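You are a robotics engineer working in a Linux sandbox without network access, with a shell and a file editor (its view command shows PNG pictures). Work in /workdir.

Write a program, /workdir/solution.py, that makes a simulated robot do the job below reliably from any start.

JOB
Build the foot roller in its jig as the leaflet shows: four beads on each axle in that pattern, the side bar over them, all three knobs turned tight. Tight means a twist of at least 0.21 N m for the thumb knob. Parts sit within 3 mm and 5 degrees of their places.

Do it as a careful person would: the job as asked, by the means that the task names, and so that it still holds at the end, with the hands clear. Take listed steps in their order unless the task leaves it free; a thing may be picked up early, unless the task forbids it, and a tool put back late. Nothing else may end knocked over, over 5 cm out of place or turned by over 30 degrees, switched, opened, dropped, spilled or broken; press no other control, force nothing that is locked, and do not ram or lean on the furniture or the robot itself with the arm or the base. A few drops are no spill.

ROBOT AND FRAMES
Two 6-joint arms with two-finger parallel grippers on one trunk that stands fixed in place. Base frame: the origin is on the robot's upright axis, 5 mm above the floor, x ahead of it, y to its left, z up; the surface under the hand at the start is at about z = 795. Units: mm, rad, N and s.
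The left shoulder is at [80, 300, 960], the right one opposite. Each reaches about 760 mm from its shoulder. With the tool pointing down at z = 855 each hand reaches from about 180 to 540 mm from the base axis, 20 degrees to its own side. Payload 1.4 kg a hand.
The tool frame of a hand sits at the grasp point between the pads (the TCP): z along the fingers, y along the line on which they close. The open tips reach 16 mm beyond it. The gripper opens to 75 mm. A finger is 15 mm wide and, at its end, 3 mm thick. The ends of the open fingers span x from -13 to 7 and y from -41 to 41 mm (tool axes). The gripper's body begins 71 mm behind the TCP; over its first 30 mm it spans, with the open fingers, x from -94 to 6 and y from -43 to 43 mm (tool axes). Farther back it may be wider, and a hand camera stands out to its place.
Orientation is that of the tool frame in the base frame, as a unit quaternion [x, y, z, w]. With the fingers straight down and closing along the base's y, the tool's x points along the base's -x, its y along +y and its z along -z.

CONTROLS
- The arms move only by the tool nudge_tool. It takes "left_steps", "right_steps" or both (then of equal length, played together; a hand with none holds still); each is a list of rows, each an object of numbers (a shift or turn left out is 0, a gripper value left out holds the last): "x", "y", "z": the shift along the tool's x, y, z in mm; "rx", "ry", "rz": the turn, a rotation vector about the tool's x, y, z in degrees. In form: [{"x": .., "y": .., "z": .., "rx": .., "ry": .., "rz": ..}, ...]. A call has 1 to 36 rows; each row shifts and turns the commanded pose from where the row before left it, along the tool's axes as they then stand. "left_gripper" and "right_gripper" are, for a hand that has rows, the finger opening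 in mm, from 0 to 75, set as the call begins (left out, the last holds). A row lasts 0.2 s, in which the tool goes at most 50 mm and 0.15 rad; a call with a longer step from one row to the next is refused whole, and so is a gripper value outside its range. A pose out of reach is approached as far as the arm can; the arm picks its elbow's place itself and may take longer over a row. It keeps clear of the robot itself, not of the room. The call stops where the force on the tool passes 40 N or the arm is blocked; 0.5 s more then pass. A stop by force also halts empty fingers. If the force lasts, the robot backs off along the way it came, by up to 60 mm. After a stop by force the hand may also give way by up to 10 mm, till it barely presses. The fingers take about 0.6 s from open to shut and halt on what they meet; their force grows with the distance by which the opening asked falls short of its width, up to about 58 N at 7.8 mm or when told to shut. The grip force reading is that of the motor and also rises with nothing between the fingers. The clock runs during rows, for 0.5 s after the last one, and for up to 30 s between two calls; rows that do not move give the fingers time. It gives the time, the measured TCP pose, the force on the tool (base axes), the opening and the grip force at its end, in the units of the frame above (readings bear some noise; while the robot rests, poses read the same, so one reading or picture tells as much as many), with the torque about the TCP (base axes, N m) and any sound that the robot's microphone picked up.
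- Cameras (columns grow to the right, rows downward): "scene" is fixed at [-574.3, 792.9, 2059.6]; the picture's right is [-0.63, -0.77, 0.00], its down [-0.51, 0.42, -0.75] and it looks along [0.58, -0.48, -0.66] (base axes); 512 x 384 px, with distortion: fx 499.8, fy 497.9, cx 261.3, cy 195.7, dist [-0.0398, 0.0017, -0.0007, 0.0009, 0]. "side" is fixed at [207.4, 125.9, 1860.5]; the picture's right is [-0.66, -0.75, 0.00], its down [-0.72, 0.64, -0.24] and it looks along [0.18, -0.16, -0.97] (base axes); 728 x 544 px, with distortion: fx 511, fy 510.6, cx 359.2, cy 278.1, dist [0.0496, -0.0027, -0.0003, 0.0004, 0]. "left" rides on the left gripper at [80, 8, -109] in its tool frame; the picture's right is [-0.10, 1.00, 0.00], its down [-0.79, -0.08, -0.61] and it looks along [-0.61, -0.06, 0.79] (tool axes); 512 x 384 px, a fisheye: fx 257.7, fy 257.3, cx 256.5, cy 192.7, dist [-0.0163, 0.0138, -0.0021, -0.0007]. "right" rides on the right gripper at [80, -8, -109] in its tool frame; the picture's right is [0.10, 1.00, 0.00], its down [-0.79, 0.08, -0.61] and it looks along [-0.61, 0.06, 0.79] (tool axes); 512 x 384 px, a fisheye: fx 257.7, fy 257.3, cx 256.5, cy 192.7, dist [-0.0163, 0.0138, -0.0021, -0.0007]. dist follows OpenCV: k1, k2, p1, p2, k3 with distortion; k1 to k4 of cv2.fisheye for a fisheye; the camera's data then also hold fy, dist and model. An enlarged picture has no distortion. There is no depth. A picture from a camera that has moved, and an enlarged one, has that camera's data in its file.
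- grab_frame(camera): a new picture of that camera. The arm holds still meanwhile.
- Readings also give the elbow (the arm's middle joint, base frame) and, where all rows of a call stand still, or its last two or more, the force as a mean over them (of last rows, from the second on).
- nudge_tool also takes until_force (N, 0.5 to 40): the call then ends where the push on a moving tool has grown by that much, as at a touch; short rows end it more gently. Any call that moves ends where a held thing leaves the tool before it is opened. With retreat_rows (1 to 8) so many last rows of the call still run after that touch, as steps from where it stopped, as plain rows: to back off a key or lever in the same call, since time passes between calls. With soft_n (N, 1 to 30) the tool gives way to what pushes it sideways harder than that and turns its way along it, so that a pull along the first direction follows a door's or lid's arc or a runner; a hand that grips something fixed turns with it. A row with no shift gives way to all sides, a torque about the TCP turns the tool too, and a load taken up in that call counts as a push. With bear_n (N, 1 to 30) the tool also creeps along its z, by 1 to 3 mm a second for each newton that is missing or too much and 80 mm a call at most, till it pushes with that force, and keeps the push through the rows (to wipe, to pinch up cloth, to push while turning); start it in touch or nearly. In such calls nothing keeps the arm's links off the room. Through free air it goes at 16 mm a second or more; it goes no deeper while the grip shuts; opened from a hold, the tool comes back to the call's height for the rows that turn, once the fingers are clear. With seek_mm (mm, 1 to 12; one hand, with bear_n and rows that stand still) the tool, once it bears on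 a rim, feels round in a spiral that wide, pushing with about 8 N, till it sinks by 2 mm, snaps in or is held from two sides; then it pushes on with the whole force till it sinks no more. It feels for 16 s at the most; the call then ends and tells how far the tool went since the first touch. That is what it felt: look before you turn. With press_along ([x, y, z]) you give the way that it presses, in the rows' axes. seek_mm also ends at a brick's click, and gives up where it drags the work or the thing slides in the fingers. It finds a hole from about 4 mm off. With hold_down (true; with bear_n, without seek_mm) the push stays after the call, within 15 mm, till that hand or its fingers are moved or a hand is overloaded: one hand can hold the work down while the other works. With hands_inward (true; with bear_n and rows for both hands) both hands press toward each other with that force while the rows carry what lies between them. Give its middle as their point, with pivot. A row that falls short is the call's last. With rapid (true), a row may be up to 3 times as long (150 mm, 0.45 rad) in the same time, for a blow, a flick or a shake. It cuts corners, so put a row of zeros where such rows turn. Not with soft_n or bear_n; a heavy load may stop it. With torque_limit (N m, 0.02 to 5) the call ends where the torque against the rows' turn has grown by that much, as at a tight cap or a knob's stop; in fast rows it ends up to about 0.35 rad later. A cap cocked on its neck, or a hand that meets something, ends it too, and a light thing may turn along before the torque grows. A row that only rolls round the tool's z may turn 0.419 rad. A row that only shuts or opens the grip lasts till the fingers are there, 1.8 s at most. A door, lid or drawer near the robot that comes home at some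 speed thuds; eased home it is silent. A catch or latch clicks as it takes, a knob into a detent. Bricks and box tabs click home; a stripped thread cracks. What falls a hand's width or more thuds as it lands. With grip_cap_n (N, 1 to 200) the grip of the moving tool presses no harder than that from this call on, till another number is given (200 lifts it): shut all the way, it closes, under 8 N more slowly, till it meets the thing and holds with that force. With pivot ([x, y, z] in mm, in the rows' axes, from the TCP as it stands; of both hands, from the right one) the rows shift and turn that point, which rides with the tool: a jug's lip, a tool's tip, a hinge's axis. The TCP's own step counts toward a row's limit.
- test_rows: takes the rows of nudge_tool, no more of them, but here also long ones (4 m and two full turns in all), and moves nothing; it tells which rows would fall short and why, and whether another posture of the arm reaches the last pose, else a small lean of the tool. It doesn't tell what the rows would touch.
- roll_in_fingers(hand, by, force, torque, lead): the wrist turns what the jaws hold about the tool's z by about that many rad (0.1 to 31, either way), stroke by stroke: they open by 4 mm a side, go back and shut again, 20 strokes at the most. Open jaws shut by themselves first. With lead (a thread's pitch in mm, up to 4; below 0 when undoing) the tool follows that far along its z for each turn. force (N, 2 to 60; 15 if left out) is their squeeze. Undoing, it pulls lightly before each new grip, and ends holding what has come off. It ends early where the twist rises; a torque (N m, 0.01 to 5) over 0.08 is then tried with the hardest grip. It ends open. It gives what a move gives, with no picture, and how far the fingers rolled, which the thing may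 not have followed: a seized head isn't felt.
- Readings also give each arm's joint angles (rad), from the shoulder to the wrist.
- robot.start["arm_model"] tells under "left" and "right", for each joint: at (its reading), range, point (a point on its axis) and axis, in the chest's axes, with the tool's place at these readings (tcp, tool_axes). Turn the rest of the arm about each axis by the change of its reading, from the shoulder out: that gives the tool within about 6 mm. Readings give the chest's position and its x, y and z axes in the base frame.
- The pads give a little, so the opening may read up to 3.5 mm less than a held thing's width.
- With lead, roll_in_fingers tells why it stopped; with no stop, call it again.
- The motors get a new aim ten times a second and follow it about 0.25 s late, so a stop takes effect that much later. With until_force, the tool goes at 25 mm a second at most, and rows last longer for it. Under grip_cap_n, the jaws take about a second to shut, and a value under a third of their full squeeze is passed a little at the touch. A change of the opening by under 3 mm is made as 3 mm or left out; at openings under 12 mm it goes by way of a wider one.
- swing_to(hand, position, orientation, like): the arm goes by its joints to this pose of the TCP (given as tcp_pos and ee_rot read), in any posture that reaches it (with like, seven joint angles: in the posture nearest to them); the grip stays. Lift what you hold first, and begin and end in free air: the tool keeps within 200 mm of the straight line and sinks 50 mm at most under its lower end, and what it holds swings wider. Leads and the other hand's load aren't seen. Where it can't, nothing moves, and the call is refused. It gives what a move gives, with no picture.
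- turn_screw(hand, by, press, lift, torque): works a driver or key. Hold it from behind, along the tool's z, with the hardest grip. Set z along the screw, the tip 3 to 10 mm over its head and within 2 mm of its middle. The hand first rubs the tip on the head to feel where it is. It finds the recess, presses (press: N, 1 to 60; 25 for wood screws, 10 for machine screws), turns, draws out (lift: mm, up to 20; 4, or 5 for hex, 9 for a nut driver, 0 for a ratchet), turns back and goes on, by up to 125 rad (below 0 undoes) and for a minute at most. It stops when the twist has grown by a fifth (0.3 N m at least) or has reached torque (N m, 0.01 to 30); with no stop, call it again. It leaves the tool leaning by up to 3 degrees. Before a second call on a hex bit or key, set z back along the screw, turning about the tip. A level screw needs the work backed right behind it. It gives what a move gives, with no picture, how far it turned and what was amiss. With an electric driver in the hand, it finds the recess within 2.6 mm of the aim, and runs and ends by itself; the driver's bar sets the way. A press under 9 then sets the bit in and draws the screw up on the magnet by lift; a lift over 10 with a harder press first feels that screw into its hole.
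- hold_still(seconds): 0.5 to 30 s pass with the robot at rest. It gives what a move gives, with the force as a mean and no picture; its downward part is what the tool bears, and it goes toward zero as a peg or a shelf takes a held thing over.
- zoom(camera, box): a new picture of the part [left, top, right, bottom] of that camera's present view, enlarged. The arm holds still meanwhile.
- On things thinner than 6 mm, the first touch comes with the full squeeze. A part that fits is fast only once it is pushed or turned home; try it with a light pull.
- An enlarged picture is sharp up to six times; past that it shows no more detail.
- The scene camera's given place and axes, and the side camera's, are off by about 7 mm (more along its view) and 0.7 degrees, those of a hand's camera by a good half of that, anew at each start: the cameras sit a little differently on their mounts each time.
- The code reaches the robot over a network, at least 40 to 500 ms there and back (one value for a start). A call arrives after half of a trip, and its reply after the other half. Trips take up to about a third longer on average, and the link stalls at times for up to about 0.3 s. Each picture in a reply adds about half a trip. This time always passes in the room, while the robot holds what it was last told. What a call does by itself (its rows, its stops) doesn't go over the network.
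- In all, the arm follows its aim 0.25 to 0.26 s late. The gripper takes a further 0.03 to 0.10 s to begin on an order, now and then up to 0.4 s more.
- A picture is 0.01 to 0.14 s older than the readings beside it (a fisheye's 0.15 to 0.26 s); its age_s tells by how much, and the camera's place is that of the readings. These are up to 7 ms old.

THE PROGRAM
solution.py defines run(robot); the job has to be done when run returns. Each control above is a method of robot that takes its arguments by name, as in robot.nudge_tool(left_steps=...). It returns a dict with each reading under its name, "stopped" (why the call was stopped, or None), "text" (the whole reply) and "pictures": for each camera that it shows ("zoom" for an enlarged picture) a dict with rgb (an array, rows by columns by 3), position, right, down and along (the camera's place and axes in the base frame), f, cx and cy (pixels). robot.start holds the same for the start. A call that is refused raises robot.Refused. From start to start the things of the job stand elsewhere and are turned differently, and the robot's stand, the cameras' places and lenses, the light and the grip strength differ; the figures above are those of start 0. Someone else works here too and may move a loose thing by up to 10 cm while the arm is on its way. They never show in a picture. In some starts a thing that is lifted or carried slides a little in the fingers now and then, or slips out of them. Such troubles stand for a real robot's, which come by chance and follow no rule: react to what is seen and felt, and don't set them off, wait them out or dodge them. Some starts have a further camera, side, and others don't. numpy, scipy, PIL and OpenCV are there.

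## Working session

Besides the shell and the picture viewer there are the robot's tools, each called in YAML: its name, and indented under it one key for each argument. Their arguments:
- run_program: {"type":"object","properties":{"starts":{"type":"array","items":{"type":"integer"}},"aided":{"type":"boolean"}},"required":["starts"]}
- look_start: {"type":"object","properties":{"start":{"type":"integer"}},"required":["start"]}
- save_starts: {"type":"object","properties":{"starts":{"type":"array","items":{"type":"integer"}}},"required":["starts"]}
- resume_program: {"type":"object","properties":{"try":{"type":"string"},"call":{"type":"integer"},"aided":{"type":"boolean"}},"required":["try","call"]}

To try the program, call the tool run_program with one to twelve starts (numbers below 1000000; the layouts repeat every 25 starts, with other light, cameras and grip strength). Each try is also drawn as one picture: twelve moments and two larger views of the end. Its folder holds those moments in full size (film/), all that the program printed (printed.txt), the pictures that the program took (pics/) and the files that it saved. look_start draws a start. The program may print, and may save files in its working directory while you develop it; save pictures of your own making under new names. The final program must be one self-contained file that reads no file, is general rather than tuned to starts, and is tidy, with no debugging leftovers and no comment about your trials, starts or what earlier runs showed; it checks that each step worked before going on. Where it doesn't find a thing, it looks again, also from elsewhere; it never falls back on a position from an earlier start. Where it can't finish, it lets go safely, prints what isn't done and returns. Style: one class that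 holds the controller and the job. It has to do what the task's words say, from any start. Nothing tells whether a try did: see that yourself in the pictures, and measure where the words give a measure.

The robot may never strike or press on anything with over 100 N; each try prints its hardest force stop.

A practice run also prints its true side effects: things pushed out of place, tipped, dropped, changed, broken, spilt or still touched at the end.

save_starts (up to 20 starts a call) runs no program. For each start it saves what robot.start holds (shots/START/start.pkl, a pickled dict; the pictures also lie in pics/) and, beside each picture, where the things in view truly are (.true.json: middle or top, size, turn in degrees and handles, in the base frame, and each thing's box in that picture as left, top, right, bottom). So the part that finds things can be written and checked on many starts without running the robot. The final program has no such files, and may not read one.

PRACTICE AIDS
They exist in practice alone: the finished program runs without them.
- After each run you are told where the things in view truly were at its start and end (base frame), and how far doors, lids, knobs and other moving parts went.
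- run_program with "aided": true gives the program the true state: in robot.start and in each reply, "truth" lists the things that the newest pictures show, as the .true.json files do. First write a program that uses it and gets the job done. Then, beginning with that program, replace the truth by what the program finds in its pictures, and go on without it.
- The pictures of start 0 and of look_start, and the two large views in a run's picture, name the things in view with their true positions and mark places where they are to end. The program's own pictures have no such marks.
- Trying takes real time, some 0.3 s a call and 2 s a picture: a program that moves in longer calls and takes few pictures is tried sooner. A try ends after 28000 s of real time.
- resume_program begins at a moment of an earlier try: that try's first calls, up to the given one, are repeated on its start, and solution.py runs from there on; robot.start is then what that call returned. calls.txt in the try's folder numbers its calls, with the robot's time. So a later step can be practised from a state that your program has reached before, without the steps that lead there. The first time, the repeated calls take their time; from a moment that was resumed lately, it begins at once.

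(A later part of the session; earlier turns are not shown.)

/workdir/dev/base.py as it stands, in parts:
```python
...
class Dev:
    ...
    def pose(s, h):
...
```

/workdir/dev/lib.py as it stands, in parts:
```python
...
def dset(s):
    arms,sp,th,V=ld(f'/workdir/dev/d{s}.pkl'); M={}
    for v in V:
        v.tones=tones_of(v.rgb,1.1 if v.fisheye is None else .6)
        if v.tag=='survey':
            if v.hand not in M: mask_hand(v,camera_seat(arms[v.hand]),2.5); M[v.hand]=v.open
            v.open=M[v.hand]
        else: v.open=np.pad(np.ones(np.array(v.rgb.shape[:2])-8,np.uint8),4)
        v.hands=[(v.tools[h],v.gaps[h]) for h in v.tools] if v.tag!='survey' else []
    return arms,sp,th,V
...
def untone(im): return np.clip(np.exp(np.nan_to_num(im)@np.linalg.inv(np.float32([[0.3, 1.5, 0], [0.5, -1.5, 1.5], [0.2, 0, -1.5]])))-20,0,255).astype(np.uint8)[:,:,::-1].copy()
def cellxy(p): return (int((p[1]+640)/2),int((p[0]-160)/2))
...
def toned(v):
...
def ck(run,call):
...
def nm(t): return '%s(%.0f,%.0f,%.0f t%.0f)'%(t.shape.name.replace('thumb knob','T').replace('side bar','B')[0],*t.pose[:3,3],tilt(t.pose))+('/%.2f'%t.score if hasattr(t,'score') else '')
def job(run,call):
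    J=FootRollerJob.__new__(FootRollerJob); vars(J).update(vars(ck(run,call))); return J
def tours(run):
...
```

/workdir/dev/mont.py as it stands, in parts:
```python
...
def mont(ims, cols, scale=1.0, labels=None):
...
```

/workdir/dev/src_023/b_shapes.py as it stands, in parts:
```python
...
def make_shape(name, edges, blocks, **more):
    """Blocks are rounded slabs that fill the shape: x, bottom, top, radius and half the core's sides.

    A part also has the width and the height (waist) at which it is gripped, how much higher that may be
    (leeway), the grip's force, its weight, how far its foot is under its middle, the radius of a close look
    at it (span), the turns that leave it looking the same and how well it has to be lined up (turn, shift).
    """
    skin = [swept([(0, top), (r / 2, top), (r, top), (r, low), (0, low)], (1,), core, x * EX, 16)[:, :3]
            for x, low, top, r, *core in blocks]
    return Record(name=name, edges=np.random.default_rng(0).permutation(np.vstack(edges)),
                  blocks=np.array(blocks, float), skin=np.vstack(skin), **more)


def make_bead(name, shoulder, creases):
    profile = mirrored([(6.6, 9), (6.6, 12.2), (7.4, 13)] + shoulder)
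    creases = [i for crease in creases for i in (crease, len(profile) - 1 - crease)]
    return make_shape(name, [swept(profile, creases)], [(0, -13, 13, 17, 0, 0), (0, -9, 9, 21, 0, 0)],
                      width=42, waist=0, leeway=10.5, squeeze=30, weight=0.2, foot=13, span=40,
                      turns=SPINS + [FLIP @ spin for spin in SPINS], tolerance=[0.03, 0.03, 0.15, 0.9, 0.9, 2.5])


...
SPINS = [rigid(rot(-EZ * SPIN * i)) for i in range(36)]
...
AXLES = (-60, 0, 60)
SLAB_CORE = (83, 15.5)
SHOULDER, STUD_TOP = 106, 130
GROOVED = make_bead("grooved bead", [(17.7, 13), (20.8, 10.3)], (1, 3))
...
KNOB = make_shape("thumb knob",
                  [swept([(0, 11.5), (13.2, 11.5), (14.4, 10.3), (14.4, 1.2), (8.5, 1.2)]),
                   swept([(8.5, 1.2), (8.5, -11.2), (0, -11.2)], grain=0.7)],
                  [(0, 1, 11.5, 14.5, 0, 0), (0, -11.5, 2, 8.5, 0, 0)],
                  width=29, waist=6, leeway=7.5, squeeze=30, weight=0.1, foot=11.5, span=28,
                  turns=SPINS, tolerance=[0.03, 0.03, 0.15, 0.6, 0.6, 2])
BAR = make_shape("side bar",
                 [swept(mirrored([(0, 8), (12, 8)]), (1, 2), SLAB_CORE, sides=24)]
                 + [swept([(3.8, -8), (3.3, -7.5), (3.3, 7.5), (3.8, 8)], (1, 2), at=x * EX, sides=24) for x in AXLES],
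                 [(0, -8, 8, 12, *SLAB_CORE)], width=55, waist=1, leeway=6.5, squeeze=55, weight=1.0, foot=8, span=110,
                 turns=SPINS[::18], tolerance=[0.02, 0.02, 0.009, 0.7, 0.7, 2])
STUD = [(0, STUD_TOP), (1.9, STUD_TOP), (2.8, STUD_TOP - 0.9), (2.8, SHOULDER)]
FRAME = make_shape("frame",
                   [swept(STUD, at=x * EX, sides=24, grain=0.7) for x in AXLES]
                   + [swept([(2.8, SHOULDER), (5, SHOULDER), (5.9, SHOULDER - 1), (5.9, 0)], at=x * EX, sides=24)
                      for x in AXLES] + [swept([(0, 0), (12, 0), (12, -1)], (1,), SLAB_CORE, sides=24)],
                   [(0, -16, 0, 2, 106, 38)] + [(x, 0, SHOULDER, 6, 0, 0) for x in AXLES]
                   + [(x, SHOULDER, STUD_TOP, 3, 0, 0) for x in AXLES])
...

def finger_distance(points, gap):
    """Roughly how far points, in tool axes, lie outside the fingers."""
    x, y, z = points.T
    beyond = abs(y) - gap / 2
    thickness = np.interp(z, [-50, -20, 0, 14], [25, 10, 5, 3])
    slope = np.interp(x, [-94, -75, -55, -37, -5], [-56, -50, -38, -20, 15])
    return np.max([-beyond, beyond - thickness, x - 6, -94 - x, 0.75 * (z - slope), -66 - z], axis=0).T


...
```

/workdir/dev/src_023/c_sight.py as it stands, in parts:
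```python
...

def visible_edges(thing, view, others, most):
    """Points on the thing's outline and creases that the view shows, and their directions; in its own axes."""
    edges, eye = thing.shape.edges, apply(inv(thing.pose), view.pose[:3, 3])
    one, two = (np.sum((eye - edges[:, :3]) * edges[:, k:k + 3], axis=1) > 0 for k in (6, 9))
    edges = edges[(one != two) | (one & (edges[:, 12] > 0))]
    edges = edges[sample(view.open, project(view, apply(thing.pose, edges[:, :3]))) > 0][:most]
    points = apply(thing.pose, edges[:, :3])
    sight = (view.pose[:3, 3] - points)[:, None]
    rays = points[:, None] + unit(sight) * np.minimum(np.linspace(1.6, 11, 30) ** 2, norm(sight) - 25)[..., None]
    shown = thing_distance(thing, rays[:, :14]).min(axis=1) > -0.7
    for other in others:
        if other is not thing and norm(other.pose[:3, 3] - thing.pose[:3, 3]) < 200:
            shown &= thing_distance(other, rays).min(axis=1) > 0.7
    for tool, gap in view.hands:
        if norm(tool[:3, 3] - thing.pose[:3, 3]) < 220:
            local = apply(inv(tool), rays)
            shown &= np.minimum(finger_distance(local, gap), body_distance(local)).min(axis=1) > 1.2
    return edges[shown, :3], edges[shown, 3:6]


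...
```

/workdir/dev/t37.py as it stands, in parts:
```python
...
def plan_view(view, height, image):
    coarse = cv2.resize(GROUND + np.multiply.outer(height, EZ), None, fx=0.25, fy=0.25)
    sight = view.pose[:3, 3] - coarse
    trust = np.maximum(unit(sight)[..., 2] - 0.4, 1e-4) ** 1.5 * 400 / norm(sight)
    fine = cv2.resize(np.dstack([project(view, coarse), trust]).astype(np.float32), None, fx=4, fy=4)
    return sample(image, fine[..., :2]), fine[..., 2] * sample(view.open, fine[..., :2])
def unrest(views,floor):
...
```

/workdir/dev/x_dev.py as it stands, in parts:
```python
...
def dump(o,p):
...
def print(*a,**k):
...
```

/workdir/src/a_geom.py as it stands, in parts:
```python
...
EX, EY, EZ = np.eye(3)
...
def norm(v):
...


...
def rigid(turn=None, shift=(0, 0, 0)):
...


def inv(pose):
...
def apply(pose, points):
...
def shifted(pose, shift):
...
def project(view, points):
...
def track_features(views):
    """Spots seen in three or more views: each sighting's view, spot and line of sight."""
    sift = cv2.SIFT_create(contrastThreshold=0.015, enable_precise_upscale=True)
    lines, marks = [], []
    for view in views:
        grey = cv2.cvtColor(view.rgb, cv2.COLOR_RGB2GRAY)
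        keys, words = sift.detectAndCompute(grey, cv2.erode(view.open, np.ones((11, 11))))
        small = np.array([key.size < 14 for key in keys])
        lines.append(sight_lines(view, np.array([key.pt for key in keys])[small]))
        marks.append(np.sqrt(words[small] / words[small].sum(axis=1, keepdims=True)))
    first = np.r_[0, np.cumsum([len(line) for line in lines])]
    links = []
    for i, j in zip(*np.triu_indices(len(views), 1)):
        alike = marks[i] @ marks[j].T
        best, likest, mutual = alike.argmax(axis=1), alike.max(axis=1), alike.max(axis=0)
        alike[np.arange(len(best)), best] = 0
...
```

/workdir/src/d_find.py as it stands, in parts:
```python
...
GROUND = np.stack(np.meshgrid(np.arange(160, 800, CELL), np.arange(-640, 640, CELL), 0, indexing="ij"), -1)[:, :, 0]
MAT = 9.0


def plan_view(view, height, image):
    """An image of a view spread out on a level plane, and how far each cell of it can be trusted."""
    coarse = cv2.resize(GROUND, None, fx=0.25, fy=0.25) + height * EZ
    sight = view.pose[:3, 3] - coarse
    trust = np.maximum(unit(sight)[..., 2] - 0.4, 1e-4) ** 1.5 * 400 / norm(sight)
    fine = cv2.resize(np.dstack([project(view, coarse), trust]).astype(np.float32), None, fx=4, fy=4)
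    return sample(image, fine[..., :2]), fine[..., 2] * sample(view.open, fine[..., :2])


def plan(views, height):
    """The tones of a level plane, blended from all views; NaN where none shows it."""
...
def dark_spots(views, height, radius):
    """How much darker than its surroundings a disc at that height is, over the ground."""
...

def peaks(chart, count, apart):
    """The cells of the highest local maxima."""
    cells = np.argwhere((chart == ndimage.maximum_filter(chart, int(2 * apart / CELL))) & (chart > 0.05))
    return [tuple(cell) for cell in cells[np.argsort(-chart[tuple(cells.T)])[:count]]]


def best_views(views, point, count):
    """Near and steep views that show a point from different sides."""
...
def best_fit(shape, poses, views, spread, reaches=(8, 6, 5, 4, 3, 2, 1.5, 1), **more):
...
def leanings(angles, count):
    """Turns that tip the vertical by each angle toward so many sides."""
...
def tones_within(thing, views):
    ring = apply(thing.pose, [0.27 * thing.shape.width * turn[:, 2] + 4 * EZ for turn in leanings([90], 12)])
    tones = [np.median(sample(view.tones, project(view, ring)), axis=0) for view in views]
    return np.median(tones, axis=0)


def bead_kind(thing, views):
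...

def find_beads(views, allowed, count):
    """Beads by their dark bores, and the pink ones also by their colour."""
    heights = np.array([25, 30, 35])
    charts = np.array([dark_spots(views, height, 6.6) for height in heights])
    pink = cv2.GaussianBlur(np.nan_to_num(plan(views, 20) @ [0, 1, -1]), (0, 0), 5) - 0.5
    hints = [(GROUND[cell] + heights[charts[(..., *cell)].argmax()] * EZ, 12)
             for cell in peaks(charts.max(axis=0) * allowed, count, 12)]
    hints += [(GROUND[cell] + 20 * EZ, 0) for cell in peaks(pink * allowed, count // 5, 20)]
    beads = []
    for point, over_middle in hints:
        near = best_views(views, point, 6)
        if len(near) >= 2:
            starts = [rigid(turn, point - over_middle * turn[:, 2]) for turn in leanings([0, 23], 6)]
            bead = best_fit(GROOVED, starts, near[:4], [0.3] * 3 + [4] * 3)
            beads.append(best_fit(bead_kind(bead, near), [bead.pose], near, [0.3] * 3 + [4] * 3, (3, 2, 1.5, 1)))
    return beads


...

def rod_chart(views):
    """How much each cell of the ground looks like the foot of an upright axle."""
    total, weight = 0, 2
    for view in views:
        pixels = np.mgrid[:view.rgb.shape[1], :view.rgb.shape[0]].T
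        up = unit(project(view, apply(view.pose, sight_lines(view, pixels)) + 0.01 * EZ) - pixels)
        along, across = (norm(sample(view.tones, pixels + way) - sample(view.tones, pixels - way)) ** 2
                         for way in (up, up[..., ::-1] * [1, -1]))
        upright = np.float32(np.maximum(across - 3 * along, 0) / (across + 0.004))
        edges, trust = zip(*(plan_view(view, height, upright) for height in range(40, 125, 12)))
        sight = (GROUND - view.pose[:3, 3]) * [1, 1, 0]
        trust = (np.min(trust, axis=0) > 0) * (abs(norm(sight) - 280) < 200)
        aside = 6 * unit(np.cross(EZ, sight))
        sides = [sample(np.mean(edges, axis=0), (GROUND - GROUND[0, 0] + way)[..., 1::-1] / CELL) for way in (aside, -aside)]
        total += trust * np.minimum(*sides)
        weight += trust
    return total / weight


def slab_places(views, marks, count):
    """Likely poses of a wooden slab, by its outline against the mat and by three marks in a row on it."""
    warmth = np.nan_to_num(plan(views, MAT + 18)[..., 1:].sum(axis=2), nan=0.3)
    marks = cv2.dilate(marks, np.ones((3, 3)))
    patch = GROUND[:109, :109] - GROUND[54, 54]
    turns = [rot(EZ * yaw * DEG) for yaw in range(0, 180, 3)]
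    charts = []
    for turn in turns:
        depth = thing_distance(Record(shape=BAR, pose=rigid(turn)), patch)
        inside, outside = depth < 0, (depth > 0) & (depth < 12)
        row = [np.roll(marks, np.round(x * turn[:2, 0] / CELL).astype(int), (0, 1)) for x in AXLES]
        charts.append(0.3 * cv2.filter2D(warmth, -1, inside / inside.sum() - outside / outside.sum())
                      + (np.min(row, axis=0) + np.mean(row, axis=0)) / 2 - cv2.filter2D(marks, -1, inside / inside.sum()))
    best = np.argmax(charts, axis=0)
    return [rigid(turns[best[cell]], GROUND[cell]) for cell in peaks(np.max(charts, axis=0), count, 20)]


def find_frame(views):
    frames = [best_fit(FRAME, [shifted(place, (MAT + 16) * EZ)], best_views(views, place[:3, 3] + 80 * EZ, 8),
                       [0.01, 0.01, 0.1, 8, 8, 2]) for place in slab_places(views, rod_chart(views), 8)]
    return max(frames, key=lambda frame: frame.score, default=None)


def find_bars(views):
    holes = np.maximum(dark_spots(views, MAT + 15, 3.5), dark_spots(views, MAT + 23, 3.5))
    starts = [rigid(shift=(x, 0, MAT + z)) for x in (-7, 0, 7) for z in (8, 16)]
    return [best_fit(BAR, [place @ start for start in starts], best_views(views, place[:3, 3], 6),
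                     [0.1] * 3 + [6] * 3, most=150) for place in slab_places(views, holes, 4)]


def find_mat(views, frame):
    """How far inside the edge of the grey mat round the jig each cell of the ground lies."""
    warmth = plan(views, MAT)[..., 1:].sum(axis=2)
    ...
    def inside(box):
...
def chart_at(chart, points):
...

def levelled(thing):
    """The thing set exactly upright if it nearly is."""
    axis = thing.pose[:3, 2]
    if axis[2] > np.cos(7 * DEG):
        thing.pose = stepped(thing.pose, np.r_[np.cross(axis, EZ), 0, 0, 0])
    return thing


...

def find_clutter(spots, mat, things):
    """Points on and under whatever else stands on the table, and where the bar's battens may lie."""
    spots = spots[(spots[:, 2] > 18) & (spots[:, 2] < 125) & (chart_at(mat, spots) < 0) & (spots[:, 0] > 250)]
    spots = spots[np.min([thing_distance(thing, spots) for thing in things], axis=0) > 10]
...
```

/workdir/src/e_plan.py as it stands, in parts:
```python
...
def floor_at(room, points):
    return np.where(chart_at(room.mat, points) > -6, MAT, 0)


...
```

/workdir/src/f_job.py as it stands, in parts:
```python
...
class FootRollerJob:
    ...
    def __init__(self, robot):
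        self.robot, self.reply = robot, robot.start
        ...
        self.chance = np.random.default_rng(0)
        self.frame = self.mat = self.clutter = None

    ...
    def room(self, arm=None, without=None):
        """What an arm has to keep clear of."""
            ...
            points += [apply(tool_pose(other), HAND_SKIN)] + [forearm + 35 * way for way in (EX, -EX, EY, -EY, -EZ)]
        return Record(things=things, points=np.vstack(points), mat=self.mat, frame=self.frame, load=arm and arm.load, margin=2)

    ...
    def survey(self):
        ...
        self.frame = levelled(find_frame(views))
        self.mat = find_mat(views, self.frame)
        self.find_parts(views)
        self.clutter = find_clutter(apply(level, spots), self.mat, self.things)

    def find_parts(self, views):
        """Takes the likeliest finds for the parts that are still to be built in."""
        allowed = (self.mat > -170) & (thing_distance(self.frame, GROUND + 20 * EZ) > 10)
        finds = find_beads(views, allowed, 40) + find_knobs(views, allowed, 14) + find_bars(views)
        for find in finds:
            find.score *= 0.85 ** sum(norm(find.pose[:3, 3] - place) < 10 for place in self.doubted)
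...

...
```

View /workdir/v/a.png

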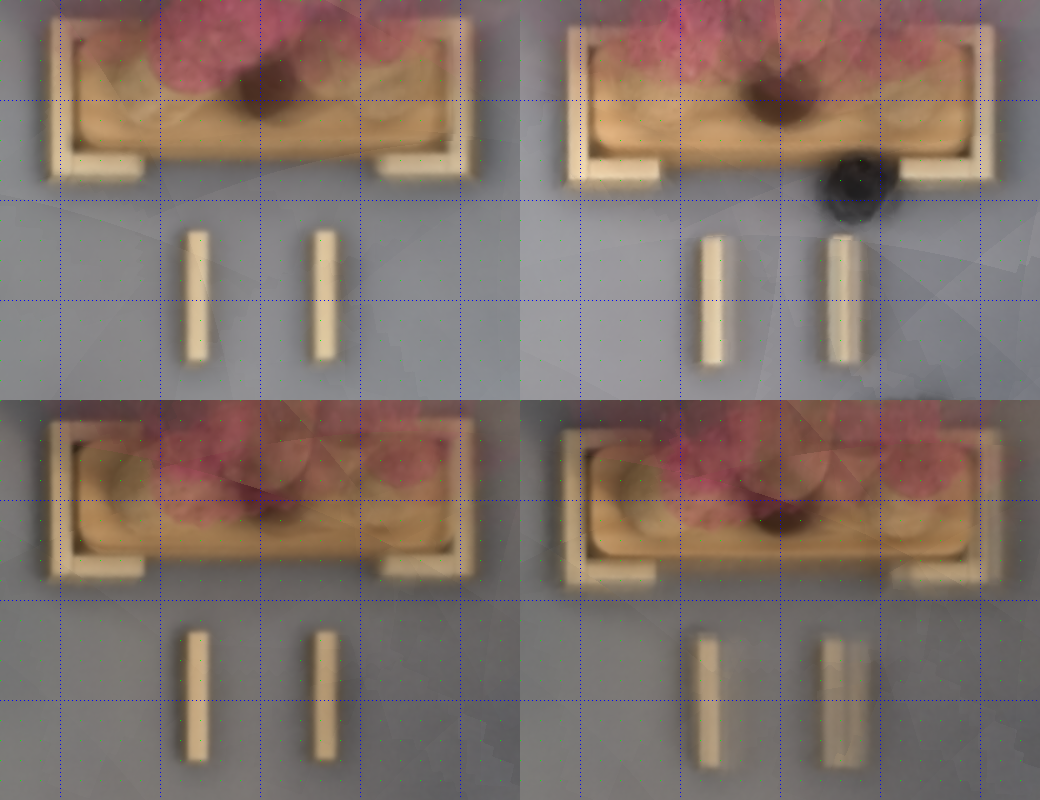

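```bash
cd /workdir; export OMP_NUM_THREADS=1; cat > dev/ed.py <<'E'
class F:
    def __init__(s,n):
        import glob; s.p=glob.glob('/workdir/src/%s_*.py'%n)[0] if len(n)==1 else '/workdir/dev/'+n; s.t=open(s.p).read()
    def __enter__(s): return s
    def __exit__(s,e,*a):
        if not e: open(s.p,'w').write(s.t)
    def sub(s,a,b):
        assert a in s.t,a; s.t=s.t.replace(a,b)
    def span(s,a,b,c):
        i=s.t.index(a); j=s.t.index(b,i+1) if b else len(s.t); s.t=s.t[:i]+c+s.t[j:]
E
cd dev; python3 - <<'E'
from ed import F
with F('b') as f:
    f.sub("x, bottom, top, radius and half the core's sides.","x, y, bottom, top, radius and half the core's sides.")
    f.sub("(1,), core, x * EX, 16)[:, :3]\n            for x, low, top","(1,), core, (x, y, 0), 16)[:, :3]\n            for x, y, low, top")
    f.sub("skin=np.vstack(skin)","skin=np.unique(np.vstack(skin).round(), axis=0)")
    f.sub("[(0, -13, 13, 17, 0, 0), (0, -9, 9, 21, 0, 0)]","[(0, 0, -13, 13, 17, 0, 0), (0, 0, -9, 9, 21, 0, 0)]")
    f.sub("[(0, 1, 11.5, 14.5, 0, 0), (0, -11.5, 2, 8.5, 0, 0)]","[(0, 0, 1, 11.5, 14.5, 0, 0), (0, 0, -11.5, 2, 8.5, 0, 0)]")
    f.sub("[(0, -8, 8, 12, *SLAB_CORE)]","[(0, 0, -8, 8, 12, *SLAB_CORE)]")
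    f.sub('FRAME = make_shape("frame",','# The lower bar with its axles, and the jig: two brackets and, on the robot\'s side (y), two battens.\nFRAME = make_shape("frame",')
    f.span("                   [(0, -16, 0, 2, 106, 38)]","def finger_distance",'''                   [(0, 0, -16, 0, 12, *SLAB_CORE)] + [(x, 0, 0, SHOULDER, 6, 0, 0) for x in AXLES]
                   + [(x, 0, SHOULDER, STUD_TOP, 3, 0, 0) for x in AXLES]
                   + [(x, 0, -16, -3, 1, 23, 38) for x in (-82, 82)] + [(x, 98, -16, -7, 1, 4, 31) for x in (-32, 32)])
BOARD = 8.0


def thing_distance(thing, points):
    """Roughly how far points lie outside a thing; negative inside."""
    x, y, z = apply(inv(thing.pose), points).T
    return np.min([np.maximum(np.hypot(np.maximum(abs(x - a) - long, 0), np.maximum(abs(y - b) - wide, 0)) - r,
                              np.maximum(low - z, z - top))
                   for a, b, low, top, r, long, wide in thing.shape.blocks], axis=0).T


def on_board(frame, points):
    """How far inside the edge of the jig's base board points lie."""
    return np.min([300, 135] - abs(apply(inv(frame.pose), points)[..., :2] - [0, 61]), axis=-1)


''')
with F('d') as f:
    f.sub("MAT = 9.0\n","")
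    f.sub('''spread out on a level plane,''','''spread out over the ground at a height,''')
    f.sub("coarse = cv2.resize(GROUND, None, fx=0.25, fy=0.25) + height * EZ","coarse = cv2.resize(GROUND + np.multiply.outer(height, EZ), None, fx=0.25, fy=0.25)")
    f.sub("def peaks(",'''def unrest(views, floor):
    """How much the views disagree about the floor's fine detail, as they do where something stands on it."""
    tones, trust = zip(*(plan_view(view, floor, view.tones) for view in views))
    detail = np.array([cv2.GaussianBlur(each, (0, 0), 0.8) - cv2.GaussianBlur(each, (0, 0), 4) for each in tones])
    trust = np.array([cv2.erode(each, np.ones((11, 11))) for each in trust])
    trust /= trust.sum(axis=0) + 0.05
    detail -= np.einsum("nijk,nij->ijk", detail, trust)
    return cv2.GaussianBlur(np.sum(trust * np.sqrt(norm(detail)), axis=0), (0, 0), 4)


def peaks(''')
    f.span("def find_beads","def rod_chart",'''def find_bead(views, starts):
    near = best_views(views, starts[0][:3, 3], 6)
    bead = best_fit(GROOVED, starts, near[:4], [0.3] * 3 + [5] * 3)
    return best_fit(bead_kind(bead, near), [bead.pose], near, [0.3] * 3 + [4] * 3, (3, 2, 1.5, 1))


def find_knob(views, foot):
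    starts = [rigid(turn, foot + (15 - 3 * abs(turn[2, 2])) * EZ) for turn in leanings([0, 65, 100, 180], 6)]
    near = best_views(views, starts[0][:3, 3], 6)
    upright, other = (best_fit(KNOB, poses, near, [0.5] * 3 + [6] * 3) for poses in (starts[:1], starts[1:]))
    return upright if upright.score > 0.95 * other.score else other


def find_small_parts(views, frame):
    """Beads by their dark bores, knobs by their dark heads, and then either wherever something else stands."""
    floor = BOARD * (on_board(frame, GROUND) > 0)
    allowed = np.minimum(on_board(frame, GROUND), on_board(frame, GROUND - 140 * EX)) > -200
    allowed &= np.sum([plan_view(view, 20, view.open)[0] for view in views], axis=0) > 2
    heights = np.array([25, 30, 35])
    bores = np.array([dark_spots(views, height, 6.6) for height in heights])
    finds = []
    for cell in peaks(bores.max(axis=0) * allowed, 30, 12):
        bore = GROUND[cell] + heights[bores[(..., *cell)].argmax()] * EZ
        finds.append(find_bead(views, [rigid(turn, bore - 12 * turn[:, 2]) for turn in leanings([0, 23], 6)]))
    for cell in peaks(np.maximum(dark_spots(views, 12, 14), dark_spots(views, 23, 14)) * allowed, 14, 12):
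        finds.append(find_knob(views, GROUND[cell] + floor[cell] * EZ))
    for cell in peaks(unrest(views, floor) * allowed, 40, 20):
        foot = GROUND[cell] + floor[cell] * EZ
        if all(thing_distance(find, foot + 13 * EZ) > 0 for find in finds if find.score > 0.45):
            starts = [rigid(turn, foot + (22 - 9 * turn[2, 2] ** 4) * EZ) for turn in leanings([0, 35, 75, 105], 7)]
            finds += [find_bead(views, starts), find_knob(views, foot)]
    return finds


''')
    f.span("def find_frame","def levelled",'''def find_frame(views):
    places = [place @ SPINS[18 * (place[0, 1] > 0)] for place in slab_places(views, rod_chart(views), 8)]
    frames = [best_fit(FRAME, [shifted(place, (BOARD + 16) * EZ)], best_views(views, place[:3, 3] + 80 * EZ, 8),
                       [0.01, 0.01, 0.1, 8, 8, 2]) for place in places]
    return max(frames, key=lambda frame: frame.score, default=None)


def find_bars(views):
    holes = np.maximum(dark_spots(views, BOARD + 16, 3.5), dark_spots(views, BOARD + 24, 3.5))
    starts = [rigid(shift=(x, 0, BOARD + z)) for x in (-7, 0, 7) for z in (8, 17)]
    return [best_fit(BAR, [place @ start for start in starts], best_views(views, place[:3, 3], 6),
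                     [0.1] * 3 + [6] * 3, most=150) for place in slab_places(views, holes, 4)]


''')
    f.sub("MAT + 18","BOARD + 19")
    f.span("def find_clutter",None,'''def find_clutter(spots, frame, things):
    """Points on and under whatever else stands on the table."""
    spots = spots[(spots[:, 2] > 18) & (spots[:, 2] < 125) & (on_board(frame, spots) < 0) & (spots[:, 0] > 250)]
    spots = spots[np.min([thing_distance(thing, spots) for thing in things + [frame]], axis=0) > 10]
    spots = spots[np.sum(norm(spots[:, None] - spots) < 25, axis=1) >= 3]
    return np.vstack([spots * [1, 1, part] for part in (1, 0.75, 0.5, 0.25)])
''')
    f.sub("    return np.median(tones, axis=0)\n","    return np.median(tones or [np.zeros(3)], axis=0)\n")
with F('c') as f:
    f.sub("def visible_edges",'''def mask_things(view, things):
    """Leaves out what a view shows of these things."""
    for thing in things:
        pixels = project(view, apply(thing.pose, thing.shape.skin))
        cv2.fillConvexPoly(view.open, cv2.convexHull(np.clip(pixels, -9999, 9999).astype(np.int32)), 0)


def visible_edges''')
with F('f') as f:
    f.span("        allowed = (self.mat","        for find in finds:",'''        for view in views:
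            mask_things(view, self.built)
        finds = find_small_parts(views, self.frame) + find_bars(views)
''')
    f.sub("        self.mat = find_mat(views, self.frame)\n","")
    f.sub("self.mat, self.things)","self.frame, self.things)")
    f.sub("self.frame = self.mat = self.clutter","self.frame = self.clutter")
    f.sub("mat=self.mat, ","")
with F('e') as f:
    f.sub("np.where(chart_at(room.mat, points) > -6, MAT, 0)","BOARD * (on_board(room.frame, points) > -6)")
with F('lib.py') as f:
    f.sub("vars(J).update(vars(ck(run,call))); return J","vars(J).update(vars(ck(run,call))); J.frame.pose=J.frame.pose@SPINS[18*(J.frame.pose[0,1]>0)]; return J")
E
cat > t39.py <<'E'
from lib import *
import time
for run in sys.argv[1:]:
    V=[toned(v) for v in tours(run)[-1]]; J=job(run,9999); t0=time.time(); J.doubted=[]
    J.find_parts(V); print(run,round(time.time()-t0),' '.join(map(nm,J.things)),flush=True)
    with open('sc_%s.pkl'%run,'wb') as f: pickle.dump([(t.shape.name,t.pose,t.score) for t in J.things],f)
    im=untone(plan(V,25))
    for t in J.things:
        c=cellxy(t.pose[:3,3]); cv2.putText(im,nm(t)[0]+'%.0f'%(t.score*100),(c[0]+9,c[1]-7),0,.35,(255,0,0)); cv2.line(im,c,cellxy(apply(t.pose,25*EZ)),(0,255,0),2)
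    cv2.imwrite('sc_%s.png'%run,im)
E
(python3 t39.py 027_start{10,11,13,14} 023_start1 > o1.txt 2>&1 & python3 t39.py 027_start{16,17,21,24} 023_start23 > o2.txt 2>&1; wait); cat o1.txt o2.txt; python3 -c "
from lib import *
F=sorted(glob.glob('sc_027*.png')); cv2.imwrite('/workdir/v/a.png',mont([cv2.imread(f) for f in F],2,1.0,F))"
```

```text
027_start10 69 s(654,222,13 t0)/0.77 B(400,9,24 t0)/0.74 k(600,272,19 t27)/0.64 k(469,-34,29 t33)/0.64 g(382,-145,22 t0)/0.62 g(393,229,22 t0)/0.59 T(334,29,20 t179)/0.57 T(428,-116,22 t64)/0.56 T(620,150,11 t180)/0.55 g(426,404,13 t0)/0.48 g(750,-332,13 t0)/0.37 g(735,-412,25 t146)/0.31 g(604,148,22 t34)/0.30
027_start11 71 B(474,-31,30 t10)/0.71 s(343,211,29 t89)/0.67 k(435,129,21 t0)/0.66 s(444,-466,13 t0)/0.65 T(371,134,21 t65)/0.62 g(548,-285,22 t0)/0.59 k(656,-233,12 t0)/0.59 k(596,195,19 t27)/0.59 k(758,-206,13 t0)/0.56 g(627,-276,13 t0)/0.46 g(763,54,12 t0)/0.46 g(574,69,26 t17)/0.45 g(606,34,18 t18)/0.44 g(277,-251,22 t101)/0.37 T(261,44,7 t79)/0.27 T(260,81,8 t79)/0.26
027_start13 69 k(478,206,20 t0)/0.69 k(399,126,22 t0)/0.66 k(420,-320,20 t0)/0.63 k(467,-263,21 t0)/0.62 g(435,202,20 t0)/0.61 B(336,-68,24 t0)/0.58 g(356,312,12 t0)/0.55 T(289,-61,23 t84)/0.52 T(375,64,20 t0)/0.52 g(481,-205,21 t0)/0.49 g(328,-276,21 t0)/0.48 g(465,-151,27 t27)/0.42 s(652,93,16 t40)/0.29 s(387,-48,31 t123)/0.28 T(405,14,23 t57)/0.28 g(524,340,18 t36)/0.27
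027_start14 65 s(588,-125,13 t0)/0.76 B(339,-38,27 t0)/0.68 T(327,-293,22 t65)/0.67 k(368,119,22 t0)/0.65 k(349,-237,22 t0)/0.65 g(435,-236,22 t0)/0.60 T(225,34,10 t0)/0.60 g(460,109,21 t0)/0.57 s(424,79,21 t0)/0.55 g(323,235,22 t0)/0.51 g(568,-217,13 t0)/0.50 g(399,328,13 t0)/0.50 g(569,-258,13 t0)/0.48 T(643,-6,16 t84)/0.26
023_start1 81 T(314,129,19 t13)/0.55 B(380,-29,24 t0)/0.52 T(266,43,12 t68)/0.50 T(289,-121,19 t0)/0.48 g(764,-372,20 t80)/0.26
027_start16 66 B(437,-150,28 t0)/0.76 s(518,271,13 t0)/0.71 k(603,87,21 t0)/0.67 k(676,-5,12 t0)/0.63 g(421,102,22 t0)/0.62 g(498,-412,22 t0)/0.61 k(589,3,21 t0)/0.56 g(393,173,17 t18)/0.53 T(611,-227,11 t0)/0.52 k(639,-275,14 t0)/0.51 T(374,-118,24 t165)/0.49 g(583,-326,21 t28)/0.45 T(568,-441,18 t61)/0.29 g(693,327,15 t43)/0.29 g(262,-175,18 t74)/0.28
027_start17 73 s(285,-436,12 t0)/0.75 B(390,-32,24 t0)/0.74 s(416,135,22 t0)/0.69 T(270,-13,15 t93)/0.62 k(748,-356,14 t0)/0.61 g(322,-12,22 t0)/0.60 g(362,-260,22 t0)/0.60 g(417,-227,22 t0)/0.59 T(506,101,20 t179)/0.51 T(381,-213,20 t178)/0.47 g(740,-397,14 t0)/0.46 g(697,-506,26 t34)/0.31
027_start21 74 B(403,-83,24 t0)/0.69 s(668,249,13 t0)/0.67 k(697,-64,12 t0)/0.66 g(304,-152,22 t0)/0.62 T(478,-219,21 t66)/0.60 g(387,-323,22 t0)/0.59 k(599,-165,12 t0)/0.55 g(380,199,23 t0)/0.55 g(325,139,22 t0)/0.52 g(387,293,19 t20)/0.43 g(623,-39,22 t100)/0.33 T(447,-77,26 t128)/0.28 T(509,-480,14 t169)/0.27 s(514,-431,25 t85)/0.26
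027_start24 67 B(340,-47,24 t0)/0.73 s(577,-264,13 t0)/0.72 k(453,-306,21 t0)/0.70 k(502,-259,22 t0)/0.69 s(372,174,29 t89)/0.65 k(660,-42,12 t0)/0.65 g(224,-8,17 t18)/0.60 g(472,200,21 t0)/0.59 T(325,-230,10 t11)/0.56 g(487,-218,21 t0)/0.54 T(329,85,20 t179)/0.52 T(271,-86,20 t178)/0.50 g(188,-170,18 t84)/0.34 g(543,-79,22 t60)/0.28 g(518,-90,31 t74)/0.28
023_start23 83 T(526,3,20 t177)/0.53
```

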